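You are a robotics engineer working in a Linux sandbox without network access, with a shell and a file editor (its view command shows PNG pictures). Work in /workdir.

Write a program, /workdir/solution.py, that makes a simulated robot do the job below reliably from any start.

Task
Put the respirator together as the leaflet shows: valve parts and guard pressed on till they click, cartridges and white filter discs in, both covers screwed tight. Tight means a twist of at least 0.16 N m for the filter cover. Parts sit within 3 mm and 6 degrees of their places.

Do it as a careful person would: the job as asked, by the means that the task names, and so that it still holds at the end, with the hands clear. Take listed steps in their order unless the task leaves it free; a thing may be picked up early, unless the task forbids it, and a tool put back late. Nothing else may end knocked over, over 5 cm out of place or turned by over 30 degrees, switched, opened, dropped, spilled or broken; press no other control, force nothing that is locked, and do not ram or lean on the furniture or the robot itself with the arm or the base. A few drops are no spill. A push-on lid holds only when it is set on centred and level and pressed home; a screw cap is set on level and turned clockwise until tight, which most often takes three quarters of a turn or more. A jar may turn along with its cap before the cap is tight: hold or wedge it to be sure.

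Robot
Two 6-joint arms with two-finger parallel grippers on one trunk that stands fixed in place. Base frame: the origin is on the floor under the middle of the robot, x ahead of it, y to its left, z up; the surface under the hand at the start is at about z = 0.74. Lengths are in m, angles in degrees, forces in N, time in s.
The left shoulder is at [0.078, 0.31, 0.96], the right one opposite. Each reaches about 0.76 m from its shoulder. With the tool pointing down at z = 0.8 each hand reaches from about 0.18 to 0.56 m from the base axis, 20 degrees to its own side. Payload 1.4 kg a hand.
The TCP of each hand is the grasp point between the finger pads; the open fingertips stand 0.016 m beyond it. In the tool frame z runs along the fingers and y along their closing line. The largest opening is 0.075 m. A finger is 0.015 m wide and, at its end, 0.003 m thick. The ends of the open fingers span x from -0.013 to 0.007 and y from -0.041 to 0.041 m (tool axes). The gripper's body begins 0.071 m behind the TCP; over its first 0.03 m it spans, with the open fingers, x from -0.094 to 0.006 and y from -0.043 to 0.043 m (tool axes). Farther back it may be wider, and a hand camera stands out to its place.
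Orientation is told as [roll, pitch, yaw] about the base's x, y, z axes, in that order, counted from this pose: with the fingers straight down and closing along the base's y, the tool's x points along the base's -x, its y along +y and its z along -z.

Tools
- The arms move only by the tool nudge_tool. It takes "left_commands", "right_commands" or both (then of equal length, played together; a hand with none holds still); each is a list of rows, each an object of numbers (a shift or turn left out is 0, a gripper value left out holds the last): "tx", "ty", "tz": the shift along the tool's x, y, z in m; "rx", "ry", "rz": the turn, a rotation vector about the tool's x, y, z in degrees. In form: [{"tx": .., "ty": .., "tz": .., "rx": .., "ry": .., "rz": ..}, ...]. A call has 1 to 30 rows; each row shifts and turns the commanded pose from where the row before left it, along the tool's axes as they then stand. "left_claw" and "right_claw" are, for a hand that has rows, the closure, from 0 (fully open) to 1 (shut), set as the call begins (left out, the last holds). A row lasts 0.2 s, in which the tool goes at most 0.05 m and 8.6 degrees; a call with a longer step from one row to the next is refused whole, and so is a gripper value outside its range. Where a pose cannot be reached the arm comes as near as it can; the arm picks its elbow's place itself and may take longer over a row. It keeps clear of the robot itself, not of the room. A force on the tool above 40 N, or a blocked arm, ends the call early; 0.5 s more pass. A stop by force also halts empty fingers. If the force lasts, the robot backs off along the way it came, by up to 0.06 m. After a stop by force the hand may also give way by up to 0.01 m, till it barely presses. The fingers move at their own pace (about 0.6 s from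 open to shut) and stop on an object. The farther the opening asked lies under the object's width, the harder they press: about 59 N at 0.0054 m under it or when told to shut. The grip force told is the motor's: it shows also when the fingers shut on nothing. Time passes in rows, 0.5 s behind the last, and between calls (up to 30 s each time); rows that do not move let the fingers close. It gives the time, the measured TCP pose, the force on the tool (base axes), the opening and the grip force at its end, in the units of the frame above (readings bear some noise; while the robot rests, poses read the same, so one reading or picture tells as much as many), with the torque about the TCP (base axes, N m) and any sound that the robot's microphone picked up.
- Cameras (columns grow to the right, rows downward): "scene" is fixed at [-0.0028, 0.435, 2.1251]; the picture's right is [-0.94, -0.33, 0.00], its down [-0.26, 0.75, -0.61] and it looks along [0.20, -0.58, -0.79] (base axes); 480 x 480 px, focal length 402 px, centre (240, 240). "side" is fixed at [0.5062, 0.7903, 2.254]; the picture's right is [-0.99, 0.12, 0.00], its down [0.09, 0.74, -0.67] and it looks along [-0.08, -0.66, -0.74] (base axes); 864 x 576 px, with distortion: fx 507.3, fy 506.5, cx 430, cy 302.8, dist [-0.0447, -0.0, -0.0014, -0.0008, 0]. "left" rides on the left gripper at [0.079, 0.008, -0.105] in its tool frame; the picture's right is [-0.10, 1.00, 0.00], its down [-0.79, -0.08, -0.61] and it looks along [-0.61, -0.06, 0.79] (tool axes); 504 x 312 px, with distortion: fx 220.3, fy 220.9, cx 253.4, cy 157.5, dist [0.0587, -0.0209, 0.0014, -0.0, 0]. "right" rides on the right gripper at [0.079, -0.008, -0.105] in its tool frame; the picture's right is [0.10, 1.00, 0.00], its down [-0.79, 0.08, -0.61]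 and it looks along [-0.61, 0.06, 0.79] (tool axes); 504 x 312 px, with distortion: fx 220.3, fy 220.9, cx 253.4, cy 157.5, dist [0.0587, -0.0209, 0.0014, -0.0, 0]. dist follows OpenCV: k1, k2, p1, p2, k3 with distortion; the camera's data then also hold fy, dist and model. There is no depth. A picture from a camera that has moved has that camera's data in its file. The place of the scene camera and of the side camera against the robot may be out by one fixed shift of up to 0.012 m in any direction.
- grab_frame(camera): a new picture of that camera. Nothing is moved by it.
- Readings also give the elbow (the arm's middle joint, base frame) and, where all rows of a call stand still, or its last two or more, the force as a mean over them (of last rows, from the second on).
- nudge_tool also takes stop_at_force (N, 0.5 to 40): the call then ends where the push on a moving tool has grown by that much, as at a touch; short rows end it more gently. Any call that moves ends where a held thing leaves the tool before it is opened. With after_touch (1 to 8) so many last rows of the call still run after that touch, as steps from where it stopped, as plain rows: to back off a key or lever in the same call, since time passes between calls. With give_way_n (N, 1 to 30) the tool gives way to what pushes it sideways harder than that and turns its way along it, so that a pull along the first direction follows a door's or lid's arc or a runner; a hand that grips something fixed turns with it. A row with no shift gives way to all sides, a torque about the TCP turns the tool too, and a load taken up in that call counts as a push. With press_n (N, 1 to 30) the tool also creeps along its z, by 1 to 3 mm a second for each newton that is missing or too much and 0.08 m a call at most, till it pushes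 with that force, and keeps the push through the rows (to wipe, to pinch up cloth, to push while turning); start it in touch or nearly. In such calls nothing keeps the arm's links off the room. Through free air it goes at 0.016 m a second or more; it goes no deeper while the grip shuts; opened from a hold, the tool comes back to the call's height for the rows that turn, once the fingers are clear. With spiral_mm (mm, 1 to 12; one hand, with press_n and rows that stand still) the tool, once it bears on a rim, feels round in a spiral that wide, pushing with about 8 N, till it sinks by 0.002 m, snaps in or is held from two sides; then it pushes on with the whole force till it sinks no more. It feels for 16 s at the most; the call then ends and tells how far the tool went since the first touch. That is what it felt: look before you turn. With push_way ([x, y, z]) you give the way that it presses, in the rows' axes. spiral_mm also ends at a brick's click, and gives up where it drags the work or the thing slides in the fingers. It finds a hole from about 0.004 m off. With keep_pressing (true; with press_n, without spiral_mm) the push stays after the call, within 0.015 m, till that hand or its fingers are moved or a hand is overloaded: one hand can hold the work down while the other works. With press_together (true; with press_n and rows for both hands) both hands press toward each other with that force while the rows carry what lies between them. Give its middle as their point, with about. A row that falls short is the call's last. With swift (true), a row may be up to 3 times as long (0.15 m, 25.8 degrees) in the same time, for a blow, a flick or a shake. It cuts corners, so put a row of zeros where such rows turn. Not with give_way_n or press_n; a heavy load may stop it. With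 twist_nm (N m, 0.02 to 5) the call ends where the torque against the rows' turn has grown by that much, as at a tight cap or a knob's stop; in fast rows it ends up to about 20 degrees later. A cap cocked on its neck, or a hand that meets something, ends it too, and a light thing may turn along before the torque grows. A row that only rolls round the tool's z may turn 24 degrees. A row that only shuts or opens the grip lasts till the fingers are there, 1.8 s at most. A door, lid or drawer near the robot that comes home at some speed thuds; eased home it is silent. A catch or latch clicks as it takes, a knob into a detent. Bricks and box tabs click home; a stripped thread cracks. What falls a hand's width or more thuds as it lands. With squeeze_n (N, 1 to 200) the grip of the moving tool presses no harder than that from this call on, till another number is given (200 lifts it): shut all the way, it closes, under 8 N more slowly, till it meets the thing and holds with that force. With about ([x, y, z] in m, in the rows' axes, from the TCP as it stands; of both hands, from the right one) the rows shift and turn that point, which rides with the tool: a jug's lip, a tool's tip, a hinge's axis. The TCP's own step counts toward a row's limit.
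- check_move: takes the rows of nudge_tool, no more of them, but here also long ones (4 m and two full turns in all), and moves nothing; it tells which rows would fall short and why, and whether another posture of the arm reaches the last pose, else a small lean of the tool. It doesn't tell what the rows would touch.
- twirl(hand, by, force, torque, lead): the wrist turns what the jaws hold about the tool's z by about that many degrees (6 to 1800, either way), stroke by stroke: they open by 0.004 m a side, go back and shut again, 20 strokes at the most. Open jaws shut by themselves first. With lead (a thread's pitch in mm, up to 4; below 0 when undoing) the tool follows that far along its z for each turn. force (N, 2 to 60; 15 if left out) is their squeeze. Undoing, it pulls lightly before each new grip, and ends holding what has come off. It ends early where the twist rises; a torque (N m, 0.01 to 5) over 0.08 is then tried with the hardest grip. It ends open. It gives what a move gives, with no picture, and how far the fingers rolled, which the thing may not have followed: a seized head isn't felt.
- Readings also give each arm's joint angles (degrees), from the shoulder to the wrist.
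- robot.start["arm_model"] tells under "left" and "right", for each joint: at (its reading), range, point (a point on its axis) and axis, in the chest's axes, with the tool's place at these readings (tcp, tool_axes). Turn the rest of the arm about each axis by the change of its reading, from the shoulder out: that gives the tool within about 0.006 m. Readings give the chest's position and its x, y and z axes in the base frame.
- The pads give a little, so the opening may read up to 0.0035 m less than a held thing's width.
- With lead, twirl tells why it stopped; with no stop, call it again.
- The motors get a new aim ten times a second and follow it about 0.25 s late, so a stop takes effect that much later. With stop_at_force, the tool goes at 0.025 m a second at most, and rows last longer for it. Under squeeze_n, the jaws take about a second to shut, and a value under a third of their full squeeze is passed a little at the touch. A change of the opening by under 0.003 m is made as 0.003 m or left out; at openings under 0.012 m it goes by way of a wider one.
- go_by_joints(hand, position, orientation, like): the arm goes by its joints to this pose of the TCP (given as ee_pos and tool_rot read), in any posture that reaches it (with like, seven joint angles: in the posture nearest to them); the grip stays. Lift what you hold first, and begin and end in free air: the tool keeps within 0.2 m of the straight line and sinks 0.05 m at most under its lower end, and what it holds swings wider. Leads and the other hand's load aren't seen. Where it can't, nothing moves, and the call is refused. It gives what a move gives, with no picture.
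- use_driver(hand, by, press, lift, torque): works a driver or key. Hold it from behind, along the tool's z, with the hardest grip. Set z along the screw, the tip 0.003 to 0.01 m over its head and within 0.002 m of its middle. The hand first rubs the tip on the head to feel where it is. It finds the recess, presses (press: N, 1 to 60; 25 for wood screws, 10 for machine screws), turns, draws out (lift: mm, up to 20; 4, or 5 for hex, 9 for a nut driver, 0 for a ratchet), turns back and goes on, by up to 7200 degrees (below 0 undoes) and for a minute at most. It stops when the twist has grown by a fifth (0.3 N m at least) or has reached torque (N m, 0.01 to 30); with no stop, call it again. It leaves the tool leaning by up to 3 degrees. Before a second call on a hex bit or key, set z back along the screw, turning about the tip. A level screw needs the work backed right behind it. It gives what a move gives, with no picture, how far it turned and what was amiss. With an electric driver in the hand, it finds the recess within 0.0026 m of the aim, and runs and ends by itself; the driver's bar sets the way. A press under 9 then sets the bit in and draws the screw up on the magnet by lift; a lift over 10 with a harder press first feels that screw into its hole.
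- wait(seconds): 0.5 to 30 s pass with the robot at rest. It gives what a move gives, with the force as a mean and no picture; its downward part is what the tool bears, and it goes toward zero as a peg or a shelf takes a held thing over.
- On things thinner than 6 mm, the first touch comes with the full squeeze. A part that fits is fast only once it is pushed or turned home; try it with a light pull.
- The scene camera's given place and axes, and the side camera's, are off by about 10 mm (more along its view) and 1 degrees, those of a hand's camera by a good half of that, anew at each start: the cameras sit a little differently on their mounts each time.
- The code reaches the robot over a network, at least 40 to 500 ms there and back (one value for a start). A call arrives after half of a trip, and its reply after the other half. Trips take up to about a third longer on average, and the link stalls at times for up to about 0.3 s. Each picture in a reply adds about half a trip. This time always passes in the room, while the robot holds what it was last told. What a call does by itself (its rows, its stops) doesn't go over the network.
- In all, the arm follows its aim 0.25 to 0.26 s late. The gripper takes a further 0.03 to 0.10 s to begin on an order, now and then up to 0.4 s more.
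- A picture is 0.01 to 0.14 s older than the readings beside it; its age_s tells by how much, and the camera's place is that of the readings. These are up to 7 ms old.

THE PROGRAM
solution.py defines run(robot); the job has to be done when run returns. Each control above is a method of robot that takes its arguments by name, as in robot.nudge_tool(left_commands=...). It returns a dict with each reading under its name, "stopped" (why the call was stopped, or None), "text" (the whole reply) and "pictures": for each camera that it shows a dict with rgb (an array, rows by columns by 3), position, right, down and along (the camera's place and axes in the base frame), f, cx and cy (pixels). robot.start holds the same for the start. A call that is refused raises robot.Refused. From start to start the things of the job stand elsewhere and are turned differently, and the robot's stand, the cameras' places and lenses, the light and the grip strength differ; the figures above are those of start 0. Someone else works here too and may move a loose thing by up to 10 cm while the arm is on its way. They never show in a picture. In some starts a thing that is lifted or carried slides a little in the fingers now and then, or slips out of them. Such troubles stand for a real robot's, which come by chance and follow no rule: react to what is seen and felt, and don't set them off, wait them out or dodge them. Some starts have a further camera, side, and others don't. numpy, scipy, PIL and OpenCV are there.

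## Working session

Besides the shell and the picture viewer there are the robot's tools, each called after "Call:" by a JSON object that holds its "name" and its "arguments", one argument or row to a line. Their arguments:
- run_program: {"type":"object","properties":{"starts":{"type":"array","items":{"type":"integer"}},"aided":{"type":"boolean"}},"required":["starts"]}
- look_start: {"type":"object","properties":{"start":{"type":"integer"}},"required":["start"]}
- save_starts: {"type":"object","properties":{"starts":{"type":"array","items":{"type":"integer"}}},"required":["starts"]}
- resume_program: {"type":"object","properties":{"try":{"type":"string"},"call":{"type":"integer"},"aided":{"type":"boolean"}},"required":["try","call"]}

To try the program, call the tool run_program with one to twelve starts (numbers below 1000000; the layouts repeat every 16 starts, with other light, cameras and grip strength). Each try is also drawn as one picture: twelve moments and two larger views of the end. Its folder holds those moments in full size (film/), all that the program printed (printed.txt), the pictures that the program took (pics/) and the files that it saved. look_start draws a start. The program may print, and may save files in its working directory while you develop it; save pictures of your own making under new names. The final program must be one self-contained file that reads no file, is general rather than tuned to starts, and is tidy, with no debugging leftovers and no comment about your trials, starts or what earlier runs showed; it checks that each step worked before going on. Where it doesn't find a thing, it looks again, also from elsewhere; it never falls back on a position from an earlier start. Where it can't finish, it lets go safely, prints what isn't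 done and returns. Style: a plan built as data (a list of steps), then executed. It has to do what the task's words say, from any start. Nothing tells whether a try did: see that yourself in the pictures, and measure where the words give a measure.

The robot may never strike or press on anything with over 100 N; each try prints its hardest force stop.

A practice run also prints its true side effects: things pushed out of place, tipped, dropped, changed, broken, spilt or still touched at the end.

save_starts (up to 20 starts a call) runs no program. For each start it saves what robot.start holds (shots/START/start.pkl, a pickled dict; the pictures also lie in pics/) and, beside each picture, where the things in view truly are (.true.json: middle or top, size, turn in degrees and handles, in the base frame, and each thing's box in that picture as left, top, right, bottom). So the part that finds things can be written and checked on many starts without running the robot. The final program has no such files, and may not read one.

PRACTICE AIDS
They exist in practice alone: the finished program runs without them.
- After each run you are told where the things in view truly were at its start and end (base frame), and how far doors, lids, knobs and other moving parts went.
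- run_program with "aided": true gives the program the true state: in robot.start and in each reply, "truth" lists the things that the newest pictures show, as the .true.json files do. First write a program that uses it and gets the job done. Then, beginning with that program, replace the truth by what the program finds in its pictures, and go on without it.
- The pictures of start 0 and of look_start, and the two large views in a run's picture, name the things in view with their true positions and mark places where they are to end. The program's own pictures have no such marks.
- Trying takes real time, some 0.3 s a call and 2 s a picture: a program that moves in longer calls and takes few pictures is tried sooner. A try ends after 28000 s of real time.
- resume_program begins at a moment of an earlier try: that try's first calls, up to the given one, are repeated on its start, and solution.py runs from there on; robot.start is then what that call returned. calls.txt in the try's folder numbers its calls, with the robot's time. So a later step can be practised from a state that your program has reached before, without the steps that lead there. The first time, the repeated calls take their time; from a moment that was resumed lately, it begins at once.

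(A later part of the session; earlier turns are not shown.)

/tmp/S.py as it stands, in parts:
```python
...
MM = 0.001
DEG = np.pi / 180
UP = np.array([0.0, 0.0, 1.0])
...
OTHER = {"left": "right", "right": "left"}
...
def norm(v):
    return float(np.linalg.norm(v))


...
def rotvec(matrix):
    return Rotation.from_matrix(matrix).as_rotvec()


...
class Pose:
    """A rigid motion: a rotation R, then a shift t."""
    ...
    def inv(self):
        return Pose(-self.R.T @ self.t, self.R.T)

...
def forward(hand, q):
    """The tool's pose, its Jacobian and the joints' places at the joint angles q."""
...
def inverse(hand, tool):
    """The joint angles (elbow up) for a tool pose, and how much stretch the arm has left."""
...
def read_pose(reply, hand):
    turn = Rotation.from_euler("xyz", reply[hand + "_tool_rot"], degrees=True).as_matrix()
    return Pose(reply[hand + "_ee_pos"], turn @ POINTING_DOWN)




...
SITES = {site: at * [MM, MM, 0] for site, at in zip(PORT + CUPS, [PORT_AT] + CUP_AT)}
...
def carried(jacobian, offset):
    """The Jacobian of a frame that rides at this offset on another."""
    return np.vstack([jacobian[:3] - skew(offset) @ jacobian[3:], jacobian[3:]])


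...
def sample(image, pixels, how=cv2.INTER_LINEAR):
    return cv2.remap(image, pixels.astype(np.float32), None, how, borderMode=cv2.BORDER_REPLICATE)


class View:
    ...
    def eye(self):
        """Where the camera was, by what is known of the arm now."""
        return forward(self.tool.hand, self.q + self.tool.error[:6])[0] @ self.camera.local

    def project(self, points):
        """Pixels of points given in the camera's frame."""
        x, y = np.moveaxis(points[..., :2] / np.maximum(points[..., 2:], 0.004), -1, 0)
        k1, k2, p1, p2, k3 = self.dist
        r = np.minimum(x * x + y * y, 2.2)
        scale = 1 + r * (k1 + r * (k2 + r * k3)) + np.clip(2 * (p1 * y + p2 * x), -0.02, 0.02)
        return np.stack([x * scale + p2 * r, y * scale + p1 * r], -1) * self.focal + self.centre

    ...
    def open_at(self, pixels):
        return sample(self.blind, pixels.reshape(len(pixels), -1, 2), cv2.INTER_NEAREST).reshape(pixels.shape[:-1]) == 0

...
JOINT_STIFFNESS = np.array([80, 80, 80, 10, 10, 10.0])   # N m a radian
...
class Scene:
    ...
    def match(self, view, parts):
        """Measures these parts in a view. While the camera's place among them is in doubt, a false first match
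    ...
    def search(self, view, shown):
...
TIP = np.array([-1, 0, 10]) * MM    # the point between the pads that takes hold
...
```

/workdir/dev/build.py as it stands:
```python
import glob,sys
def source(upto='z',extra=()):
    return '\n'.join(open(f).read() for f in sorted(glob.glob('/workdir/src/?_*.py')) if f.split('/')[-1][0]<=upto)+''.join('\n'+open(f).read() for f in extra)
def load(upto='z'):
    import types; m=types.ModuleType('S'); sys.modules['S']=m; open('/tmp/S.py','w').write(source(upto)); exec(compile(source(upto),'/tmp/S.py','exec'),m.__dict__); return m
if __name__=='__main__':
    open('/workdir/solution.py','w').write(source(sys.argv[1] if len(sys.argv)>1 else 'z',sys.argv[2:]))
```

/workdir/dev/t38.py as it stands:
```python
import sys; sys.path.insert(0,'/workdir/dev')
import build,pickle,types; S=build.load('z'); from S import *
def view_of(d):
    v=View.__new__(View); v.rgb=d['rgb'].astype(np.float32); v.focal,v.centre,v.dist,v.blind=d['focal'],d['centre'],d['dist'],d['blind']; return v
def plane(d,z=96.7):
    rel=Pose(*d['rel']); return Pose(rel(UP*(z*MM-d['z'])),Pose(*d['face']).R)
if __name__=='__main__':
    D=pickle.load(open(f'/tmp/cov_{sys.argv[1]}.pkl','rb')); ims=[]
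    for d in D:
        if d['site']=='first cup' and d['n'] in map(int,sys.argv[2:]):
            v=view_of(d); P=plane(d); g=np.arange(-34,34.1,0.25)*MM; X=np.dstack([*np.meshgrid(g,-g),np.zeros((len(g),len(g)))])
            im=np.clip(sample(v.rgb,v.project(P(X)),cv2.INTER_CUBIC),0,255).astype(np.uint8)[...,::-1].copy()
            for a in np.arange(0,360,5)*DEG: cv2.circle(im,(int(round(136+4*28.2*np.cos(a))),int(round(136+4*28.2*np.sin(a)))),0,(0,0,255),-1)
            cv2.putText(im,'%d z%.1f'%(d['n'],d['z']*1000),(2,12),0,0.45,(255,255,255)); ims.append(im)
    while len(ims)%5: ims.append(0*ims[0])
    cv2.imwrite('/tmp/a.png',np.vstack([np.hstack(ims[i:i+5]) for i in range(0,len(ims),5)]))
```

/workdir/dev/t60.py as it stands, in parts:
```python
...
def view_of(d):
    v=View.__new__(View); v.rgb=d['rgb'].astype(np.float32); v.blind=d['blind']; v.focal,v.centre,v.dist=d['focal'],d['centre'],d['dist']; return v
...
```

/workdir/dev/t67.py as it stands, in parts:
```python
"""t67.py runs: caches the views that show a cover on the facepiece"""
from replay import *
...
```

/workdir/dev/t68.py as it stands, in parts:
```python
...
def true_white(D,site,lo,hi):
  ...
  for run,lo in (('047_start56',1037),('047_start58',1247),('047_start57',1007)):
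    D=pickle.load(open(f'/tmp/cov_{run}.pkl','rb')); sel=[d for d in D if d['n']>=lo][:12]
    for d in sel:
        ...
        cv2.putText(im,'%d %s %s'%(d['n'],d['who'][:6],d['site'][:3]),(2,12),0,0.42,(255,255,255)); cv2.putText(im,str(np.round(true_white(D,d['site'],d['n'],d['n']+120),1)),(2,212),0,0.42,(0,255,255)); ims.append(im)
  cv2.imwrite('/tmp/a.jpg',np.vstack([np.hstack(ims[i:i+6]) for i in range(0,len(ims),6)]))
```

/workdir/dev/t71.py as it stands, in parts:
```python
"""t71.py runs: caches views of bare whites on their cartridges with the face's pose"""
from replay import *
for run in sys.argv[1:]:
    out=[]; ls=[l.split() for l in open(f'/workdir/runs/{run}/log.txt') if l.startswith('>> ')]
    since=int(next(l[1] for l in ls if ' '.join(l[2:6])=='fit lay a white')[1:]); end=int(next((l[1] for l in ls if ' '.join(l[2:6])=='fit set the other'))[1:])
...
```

```bash
cd /workdir/dev; cat > t73.py <<'E'
"""t73.py runs: the fork's deflection in the hard sweeps"""
import sys,pickle; sys.path.insert(0,'/workdir/dev')
import build; S=build.load('z'); from S import *
for run in sys.argv[1:]:
    L=[l for l in pickle.load(open(f'/workdir/runs/{run}/log.pkl','rb')) if 'refused' not in l[2]]; out=[]; ref=None; last=None
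    for n,(name,kw,r) in enumerate(L):
        if 'left_ee_pos' not in r: continue
        if 'twist_nm' in kw:
            h='left' if 'left_commands' in kw else 'right'; o=OTHER[h]
            if r[o+'_gripper_width']>0.073:
                if ref is None: ref=last; out.append('\n  %d'%n)
                a,b=read_pose(ref,o),read_pose(r,o); q=inverse(o,a)[0]; now,J,_=forward(o,q); lev=a.R[:,1]@carried(J,now.R@TIP)[:3]
                c=(lev**2/JOINT_STIFFNESS).sum(); d=(b(TIP)-a(TIP))@a.R[:,1]
                yaw=rotvec(read_pose(r,h).R@read_pose(last,h).R.T)[2]/DEG
                dF=(np.array(r[o+'_ft_force'])-ref[o+'_ft_force'])@a.R[:,1]
                out.append('[%s %4.0f d%.1f T%.2f dF%.1f Tz%.2f]'%('stop' if r['stopped'] else 'free',yaw,abs(d)*1000,abs(d)/c*0.096,dF*np.sign(d),r[h+'_torque'][2]))
        elif any('claw' in k for k in kw): ref=None
        last=r
    print(run,' '.join(out))
E
python3 t73.py $(cd ../runs; ls -d 047_* | grep -v 53) | cut -c1-200
```

```text
047_start50 
  1594 [stop  -44 d8.6 T0.15 dF-1.5 Tz-0.06] [stop   -4 d9.8 T0.17 dF-2.2 Tz-0.07] 
  1782 [stop  -35 d3.3 T0.05 dF3.2 Tz-0.11] [stop   -2 d5.5 T0.09 dF2.3 Tz-0.04]
047_start56 
  1241 [stop  -41 d6.8 T0.11 dF3.4 Tz-0.21] [stop   -7 d10.5 T0.16 dF1.0 Tz-0.12] 
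  1448 [stop  -66 d8.3 T0.15 dF-1.4 Tz-0.17] [stop   -2 d8.7 T0.16 dF-2.0 Tz0.00]
047_start57 
  1191 [stop  -45 d10.5 T0.16 dF-1.5 Tz-0.08] [stop  -26 d24.4 T0.37 dF-1.5 Tz-0.04] 
  1371 [stop  -57 d4.7 T0.07 dF2.2 Tz-0.10] [stop   -1 d4.8 T0.08 dF3.0 Tz-0.02]
047_start58 
  1441 [stop  -41 d4.8 T0.09 dF-2.7 Tz-0.02] [stop   -4 d7.1 T0.14 dF-2.9 Tz-0.09] 
  1631 [stop  -40 d4.9 T0.07 dF0.0 Tz-0.10] [stop   -1 d6.2 T0.09 dF0.4 Tz-0.08]
047_start59 
  1183 [stop  -42 d8.8 T0.15 dF-0.7 Tz-0.15] [stop  -25 d24.7 T0.42 dF-1.1 Tz0.01] 
  1379 [stop  -44 d4.2 T0.07 dF4.6 Tz-0.08] [stop   -1 d5.4 T0.10 dF5.0 Tz-0.03]
047_start60 
  1318 [stop  -44 d7.5 T0.12 dF2.2 Tz-0.16] [free  -26 d24.7 T0.38 dF3.0 Tz0.64] 
  1352 [stop   -3 d8.8 T0.14 dF1.6 Tz-0.11] [stop  -22 d30.2 T0.49 dF-0.2 Tz0.02] 
  1542 [stop -100 d9.1 T0.15 dF5.4 Tz-0.06] [stop  -19 d20.7 T0.34 dF1.8 Tz0.01] 
  1593 [free  -78 d0.4 T0.01 dF0.3 Tz0.22] 
  1716 [stop  -10 d12.3 T0.21 dF-0.4 Tz-0.08] [stop   -9 d24.1 T0.42 dF-0.3 Tz0.02]
047_start61 
  1670 [stop  -44 d5.8 T0.09 dF-1.5 Tz-0.19] [stop   -4 d8.3 T0.13 dF-1.2 Tz-0.07] 
  1848 [stop  -42 d4.6 T0.08 dF-0.1 Tz-0.06] [stop   -1 d5.7 T0.10 dF-0.3 Tz-0.01]
047_start62 
  1402 [free  -83 d0.8 T0.01 dF0.8 Tz0.20] 
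  1433 [stop  -11 d0.3 T0.01 dF-2.0 Tz-0.23] [stop  -11 d5.6 T0.10 dF-2.1 Tz-0.05] 
  1616 [stop  -30 d1.5 T0.02 dF-1.4 Tz-0.14] [stop   -3 d2.1 T0.03 dF0.6 Tz-0.01]
047_start63 
  1379 [stop  -43 d6.9 T0.11 dF-0.3 Tz-0.02] [stop   -2 d9.6 T0.15 dF0.6 Tz-0.07] 
  1568 [stop  -40 d0.0 T0.00 dF0.7 Tz-0.13] [stop   -4 d0.6 T0.01 dF0.1 Tz-0.03]
```

```bash
cd /workdir/dev; export OMP_NUM_THREADS=1; ls /tmp/cov_* /tmp/whi_* | tr '\n' ' '; cat > t74.py <<'E'
from t68 import *
ims=[]
for run in ('047_start56','047_start58','047_start57'):
    D=pickle.load(open(f'/tmp/cov_{run}.pkl','rb')); 
    sel=[d for d in D if d['z']>0.074][3::14][:4]+[d for d in D if d['z']<0.0712][::6][:8]
    for d in sel:
        v=view_of(d); P=plane(d); g=np.arange(-36,36.1,0.3)*MM; X=np.dstack([*np.meshgrid(g,-g),np.zeros((len(g),len(g)))]); c=len(g)//2; eye=P.inv().t
        im=np.clip(sample(v.rgb,v.project(P(X)),cv2.INTER_CUBIC),0,255).astype(np.uint8)[...,::-1].copy()
        for a in np.arange(0,360,10)*DEG: cv2.circle(im,(int(round(c+28.2/.3*np.cos(a))),int(round(c+28.2/.3*np.sin(a)))),0,(0,0,255),-1)
        cv2.putText(im,'%d z%.0f a%.0f az%.0f'%(d['n'],d['z']*1000,np.degrees(np.arctan2(norm(eye[:2]),eye[2])),np.degrees(np.arctan2(eye[1],eye[0]))),(2,12),0,0.42,(255,255,255)); cv2.putText(im,str(np.round(true_white(D,d['site'],d['n']-20,d['n']+60),1)),(2,232),0,0.42,(0,255,255)); ims.append(im)
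while len(ims)%6: ims.append(0*ims[0])
cv2.imwrite('/tmp/a.jpg',np.vstack([np.hstack(ims[i:i+6]) for i in range(0,len(ims),6)]))
E
python3 t74.py
```

```text
/tmp/cov_035_start23.pkl /tmp/cov_036_start23.pkl /tmp/cov_038_start23.pkl /tmp/cov_047_start50.pkl /tmp/cov_047_start56.pkl /tmp/cov_047_start57.pkl /tmp/cov_047_start58.pkl /tmp/cov_047_start59.pkl /tmp/cov_047_start60.pkl /tmp/cov_047_start61.pkl /tmp/cov_047_start62.pkl /tmp/cov_047_start63.pkl /tmp/whi_047_start50.pkl /tmp/whi_047_start56.pkl /tmp/whi_047_start57.pkl /tmp/whi_047_start58.pkl /tmp/whi_047_start59.pkl /tmp/whi_047_start60.pkl /tmp/whi_047_start61.pkl /tmp/whi_047_start62.pkl /tmp/whi_047_start63.pkl 
```

View /tmp/a.jpg

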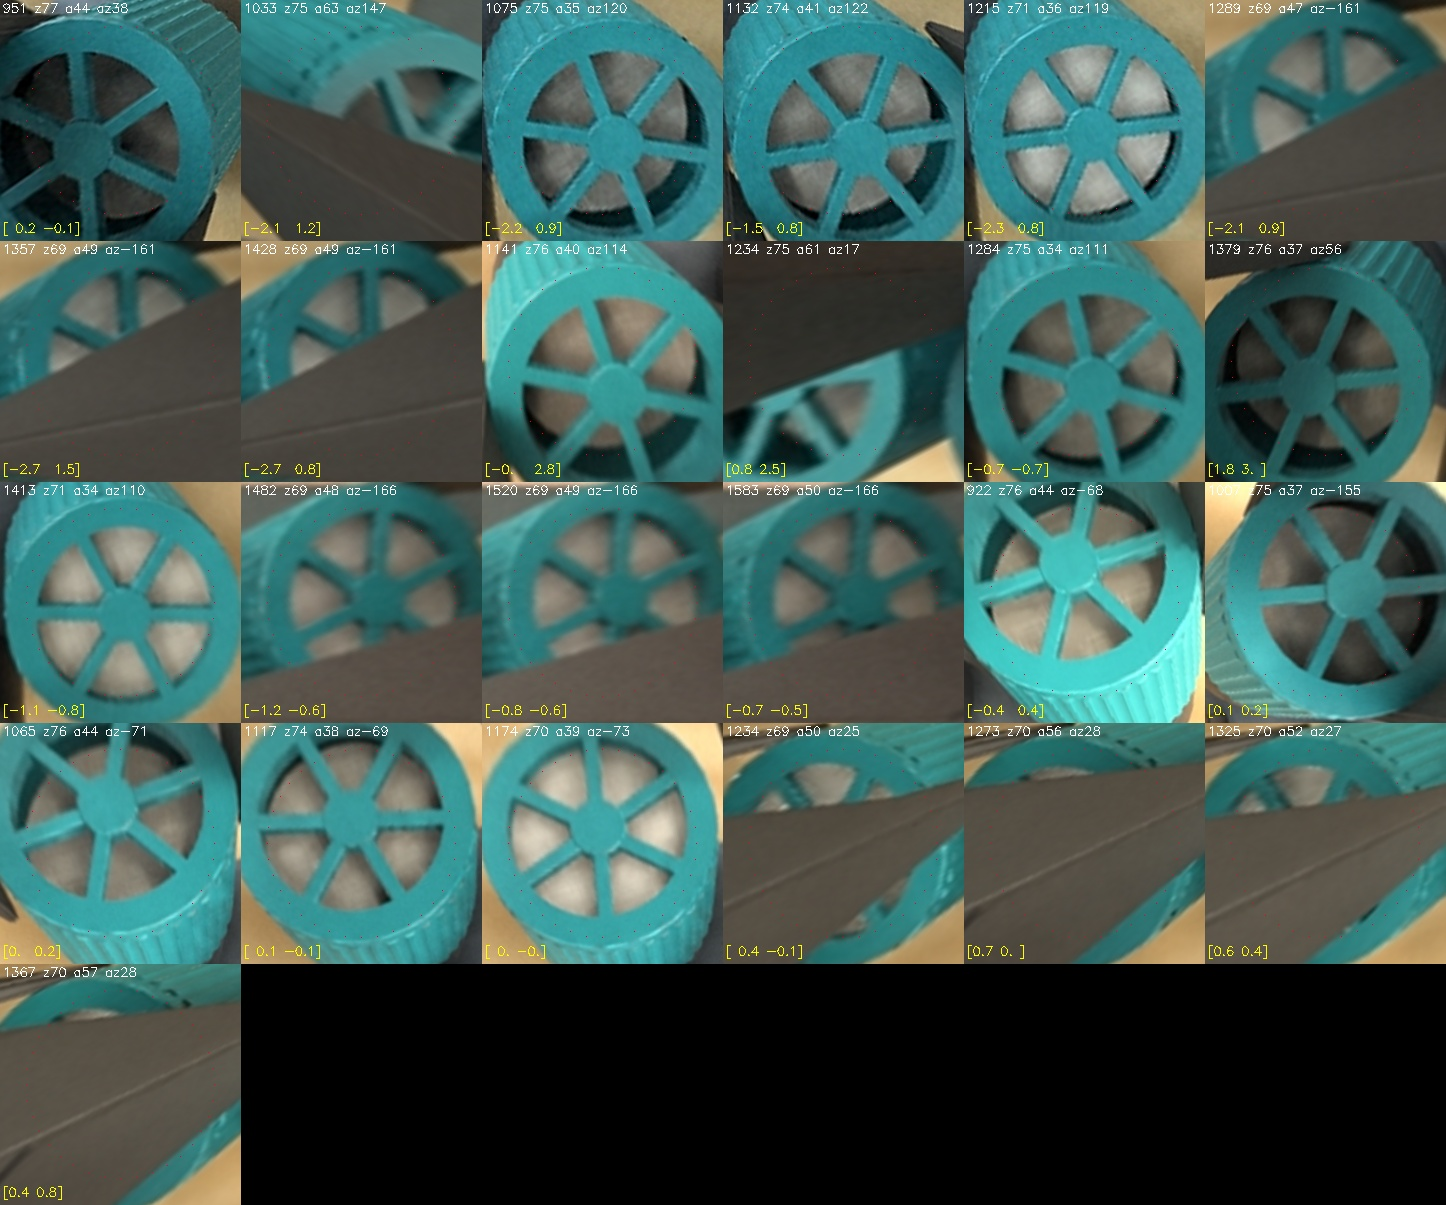

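```bash
cd /workdir/dev; export OMP_NUM_THREADS=1; cat > t75.py <<'E'
"""t75.py runs: drops"""
import sys,pickle,re,numpy as np
for run in sys.argv[1:]:
    try: txt=open(f'/workdir/runs/{run}/log.txt').read()
    except OSError: continue
    ns=sorted({int(m[1]) for m in re.finditer(r'#(\d+)[^\n]*(left the tool|has slipped out)',txt)}); ns=[n for i,n in enumerate(ns) if not i or n-ns[i-1]>8]
    takes=[(int(m[1]),m[2],m[3]) for m in re.finditer(r'^>> #(\d+) take (\w+) (\w+)',txt,re.M)]
    if not ns: print(run,len(takes),'takes'); continue
    L=[l for l in pickle.load(open(f'/workdir/runs/{run}/log.pkl','rb')) if 'refused' not in l[2]]
    for n in ns:
        k,h,kind=[t for t in takes if t[0]<n][-1]; r=L[n][2]; rows=len(L[n][1].get(h+'_commands',[])); who=re.search(r'!! #%d (\w+)'%n,txt)
        key={'white':'white f','blue':'blue','orange':'orange','seat':'seat','guard':'guard','cover':'cover','cartridge':'cartr','facepiece':'facep'}[kind]
        before=[(t['centre'],t['tilt']) for l in L[:k] for t in l[2].get('truth') or [] if key in t['name']]
        after=[(tuple(t['centre']),t['tilt']) for l in L[n+1:n+90] for t in l[2].get('truth') or [] if key in t['name'] and all(np.linalg.norm(np.subtract(t['centre'],b[0]))>0.002 for b in before[-12:])]
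        print(run,len(takes),'takes; #%d'%n,'take',[t[0] for t in takes].index(k),kind,who and who[1],'rows',rows,str(r.get('stopped'))[11:17],'tcp',np.round(r.get(h+'_ee_pos',[0]),3),r.get('heard'),'->',after[:1])
E
python3 t75.py $(cd ../runs; ls -d 03* 04*) | cut -c1-200 | awk '/#/{print; next} {n+=$2; c++} END{print c, "runs without drops,", n, "takes"}'
```

```text
044_start46 14 takes; #615 take 9 white take rows 9 row 3  tcp [ 0.363 -0.308  0.776] None -> [((0.363, -0.3, 0.758), 0)]
047_start50 19 takes; #476 take 4 facepiece put_down rows 30 row 16 tcp [ 0.438 -0.05   0.878] None -> [((0.431, -0.037, 0.791), 4)]
047_start58 15 takes; #751 take 8 cartridge take rows 10 row 6  tcp [0.632 0.173 0.832] None -> [((0.628, 0.172, 0.761), 0)]
047_start58 15 takes; #802 take 9 cartridge lower_in rows 8 row 8  tcp [0.619 0.176 0.911] thud -> [((0.624, 0.174, 0.761), 0)]
44 runs without drops, 458 takes
```

```bash
cd /workdir/dev; cat > t76.py <<'E'
import sys,re,collections
R=collections.defaultdict(list)
for run in sys.argv[1:]:
    prev=None
    for l in open(f'/workdir/runs/{run}/log.txt'):
        m=re.match(r'#(\d+) (\w+):(\d+) .*?\| (seat|oran|blue|guar|cart) on\((\S+) (\S+) (\S+)\) t(\S+) true\((\S+) (\S+) (\S+)\) t(\d+)',l)
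        if l.startswith('     #') and ' lower_in F' in l: pushed=True
        elif m:
            if prev and pushed and m[2]=='lower_in': R[m[4]].append('%s>%s%s'%(prev[11][:2],m[11][:2],'(t%s>%s)'%(prev[12],m[12]) if int(m[12])>6 else ''))
            prev=m; pushed=False
for k,v in R.items(): print(k,' '.join(v))
E
python3 t76.py $(cd ../runs; ls -d 047* 045* 044*) | fold -w 220
```

```text
seat 53>53 53>53 54>53 56>53 56>53 53>53 56>53 53>53 56>53 56>53 53>53 56>53 57>53 53>53 58>58 53>53 58>58 53>53 53>53 57>53 53>53 56>53
oran 69>69 74>72 74>71 74>74 76>73 69>69 69>68 69>68 68>68 68>68 69>68 69>69 74>74 69>68 70>68 69>68 69>69 69>69 69>69 74>73 75>74 68>68 69>69 68>68 68>68 68>68 69>68
guar 51>51 51>51 57>55 57>54 51>51 57>51 51>51 51>51 51>51 52>51 52>51 58>57 58>57 58>57 51>51 51>51 51>51 52>51 53>51 51>51 51>51 51>51 51>51 57>51
blue 55>55 56>55 56>55 55>55 55>55 56>56 55>55 55>55 58>58 58>58(t7>7) 55>55 56>55 55>55 55>55 55>55 55>55 55>55 55>55 55>55 56>55 55>55 55>55 55>55 61>61 61>61 61>61 61>61 61>61 61>61 61>61 61>61 61>61 61>61 61>61 61>61
 61>61 61>61 61>61 61>61 61>61 61>61 61>61 61>61 61>61 61>61 61>61 61>61 61>60(t6>11) 60>60(t11>13) 59>55 61>61 61>61 61>61 62>60 60>57(t9>7) 55>55 55>55 56>55 55>55 55>55 55>55 55>55 55>55 55>55 55>55 55>55 59>59(t20>20
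) 59>59(t20>19) 58>58(t18>18) 58>58(t17>17) 62>62(t18>18) 58>58(t15>15) 57>57(t14>14) 57>57(t13>10) 60>59(t9>9) 62>62(t10>10) 55>55 55>55 61>61 61>61 55>55 55>55 55>55 55>55
cart 66>66 66>66 66>66 67>66 67>66 66>66 67>66 66>66 66>66 68>66 66>66 66>66 68>66 66>66 66>66 66>66 68>66 68>66 67>66 69>66 66>66 66>66 66>66 67>66 69>66 67>66 66>66 66>66 66>66 67>66 67>66 67>66 66>66 66>66 66>66
```

```bash
cd /workdir/dev; export OMP_NUM_THREADS=1; cat > t77.py <<'E'
from t68 import *
def far_edge(v,plane,span=80):
    eye=plane.inv().t; A=np.arctan2(-eye[1],-eye[0])+np.arange(-span,span+1,2)*DEG; r=np.arange(21,35,0.1)
    ways=np.c_[np.cos(A),np.sin(A),0*A]; px=v.project(plane(ways[:,None]*r[:,None]*MM)); im=gaussian_filter1d(sample(v.rgb,px,cv2.INTER_CUBIC),3,axis=1)
    k=np.gradient(im.min(2),axis=1)[:,14:-16].argmin(1)+14; i=np.arange(len(A))
    inner=im[i,k-13]; dip=im[i[:,None],k[:,None]+np.arange(16),2].min(1)
    ok=v.open_at(px).all(1)&(inner[:,0]>0.8*inner[:,1])&(dip<0.62*inner[:,2])
    return ways[ok,:2],r[k[ok]],eye
def solve(rows,vals):
    w=np.ones(len(vals))
    for _ in range(6):
        x=np.linalg.solve((rows.T*w)@rows+np.eye(2)*0.1,(rows.T*w)@vals); e=vals-rows@x; w=1/(1+(e/0.3)**2)
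    return x,e
if __name__=='__main__':
  E={}
  for run in sys.argv[1:]:
    for tag in ('cov','whi'):
      D=pickle.load(open(f'/tmp/{tag}_{run}.pkl','rb'))
      for d in D:
        if tag=='cov':
            P=plane(d); t=true_white(D,d['site'],d['n']-(0 if d['who'] in('lower_in','descend','catch_thread','leave_on') else 40),d['n']+60); key='tight' if d['z']<0.0712 else 'loose'
        else:
            if d['held']: continue
            P=Pose(*d['face'])@Pose(SITES[d['site']]+UP*0.0967); t=(d['tr']-SITES[d['site']])[:2]*1000; key='bare'
        rows,vals,eye=far_edge(view_of(d),P)
        if len(vals)<12 or np.isnan(t).any(): continue
        x,e=solve(rows,vals-27.9); u=-eye[:2]/norm(eye[:2]); ang=np.degrees(np.arctan2(norm(eye[:2]),eye[2]))
        E.setdefault((key,int(ang//10*10)),[]).append([(x-t)@u,(x-t)@[-u[1],u[0]],len(vals),np.median(abs(e))])
  for k in sorted(E):
    e=np.array(E[k])
    if len(e)>2: print(k,len(e),'along %.2f+-%.2f across %.2f+-%.2f n %d res %.2f'%(e[:,0].mean(),e[:,0].std(),e[:,1].mean(),e[:,1].std(),e[:,2].mean(),e[:,3].mean()))
E
python3 t77.py $(cd ../runs; ls -d 047_* | grep -v 53)
```

```text
('bare', 30) 27 along 1.10+-0.80 across -0.17+-0.64 n 76 res 0.13
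('bare', 40) 26 along 1.55+-0.68 across -0.17+-0.60 n 39 res 0.13
('bare', 50) 4 along 0.35+-1.13 across -0.29+-0.75 n 27 res 0.08
('bare', 60) 5 along 1.79+-1.02 across 0.30+-0.31 n 33 res 0.23
('bare', 80) 3 along 3.08+-0.83 across -0.62+-0.38 n 17 res 0.62
('loose', 20) 115 along 0.09+-1.37 across -0.56+-1.53 n 38 res 0.26
('loose', 30) 273 along 0.90+-0.73 across -0.10+-0.67 n 38 res 0.15
('loose', 40) 207 along 1.40+-0.80 across 0.05+-0.44 n 31 res 0.13
('loose', 50) 37 along 2.29+-0.85 across -0.35+-0.76 n 23 res 0.16
('tight', 20) 3 along -1.18+-1.11 across -0.73+-0.74 n 24 res 0.12
('tight', 30) 20 along 0.36+-0.41 across 0.26+-0.56 n 32 res 0.10
('tight', 40) 16 along 0.63+-0.84 across 0.13+-0.88 n 25 res 0.15
```

```bash
cd /workdir; cp -r src /tmp/src_047; cat dev/ed.py; cat dev/build.py; cat dev/res.py
```

```text
def edit(f,*pairs):
    s=open(f).read()
    for a,b in pairs:
        assert s.count(a)==1,(f,a[:60],s.count(a)); s=s.replace(a,b)
    open(f,'w').write(s)
def between(f,a,b):
    s=open(f).read(); i=s.index(a); return s[i:s.index(b,i)]
import glob,sys
def source(upto='z',extra=()):
    return '\n'.join(open(f).read() for f in sorted(glob.glob('/workdir/src/?_*.py')) if f.split('/')[-1][0]<=upto)+''.join('\n'+open(f).read() for f in extra)
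def load(upto='z'):
    import types; m=types.ModuleType('S'); sys.modules['S']=m; open('/tmp/S.py','w').write(source(upto)); exec(compile(source(upto),'/tmp/S.py','exec'),m.__dict__); return m
if __name__=='__main__':
    open('/workdir/solution.py','w').write(source(sys.argv[1] if len(sys.argv)>1 else 'z',sys.argv[2:]))
"""res.py run call [extra.py] : builds solution.py so that it resumes this run at this call"""
import sys,os,pickle,base64,zlib; sys.path.insert(0,'/workdir/dev'); os.environ['FIRMW']='1'
RUN,n=sys.argv[1],int(sys.argv[2]); cache=f'/tmp/state_{RUN}_{n}.pkl'
if os.path.exists(f'/workdir/runs/{RUN}/states.pkl'): st=pickle.load(open(f'/workdir/runs/{RUN}/states.pkl','rb'))[n]
elif os.path.exists(cache): st=pickle.load(open(cache,'rb'))
else:
    from replay import *
    sc=replay(RUN,n)
    for p in sc.parts: p.firm=bool(p.site)
    src=open('/workdir/dev/jq.py').read(); exec(src[src.index('def track'):src.index('if __name__')])
    for h,a in sc.arms.items(): a.command=[c for k,_,c,_,_ in track(RUN,h) if k<=n][-1]; a.command_known=True
    st=dump_state(sc); pickle.dump(st,open(cache,'wb')); print([(p.kind,p.site,p.seen) for p in sc.parts])
import build
open('/workdir/solution.py','w').write(build.source('z',['/workdir/dev/hooks.py']+sys.argv[3:])+'\nRESUME=%r\n'%base64.b85encode(zlib.compress(pickle.dumps(st))))
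```

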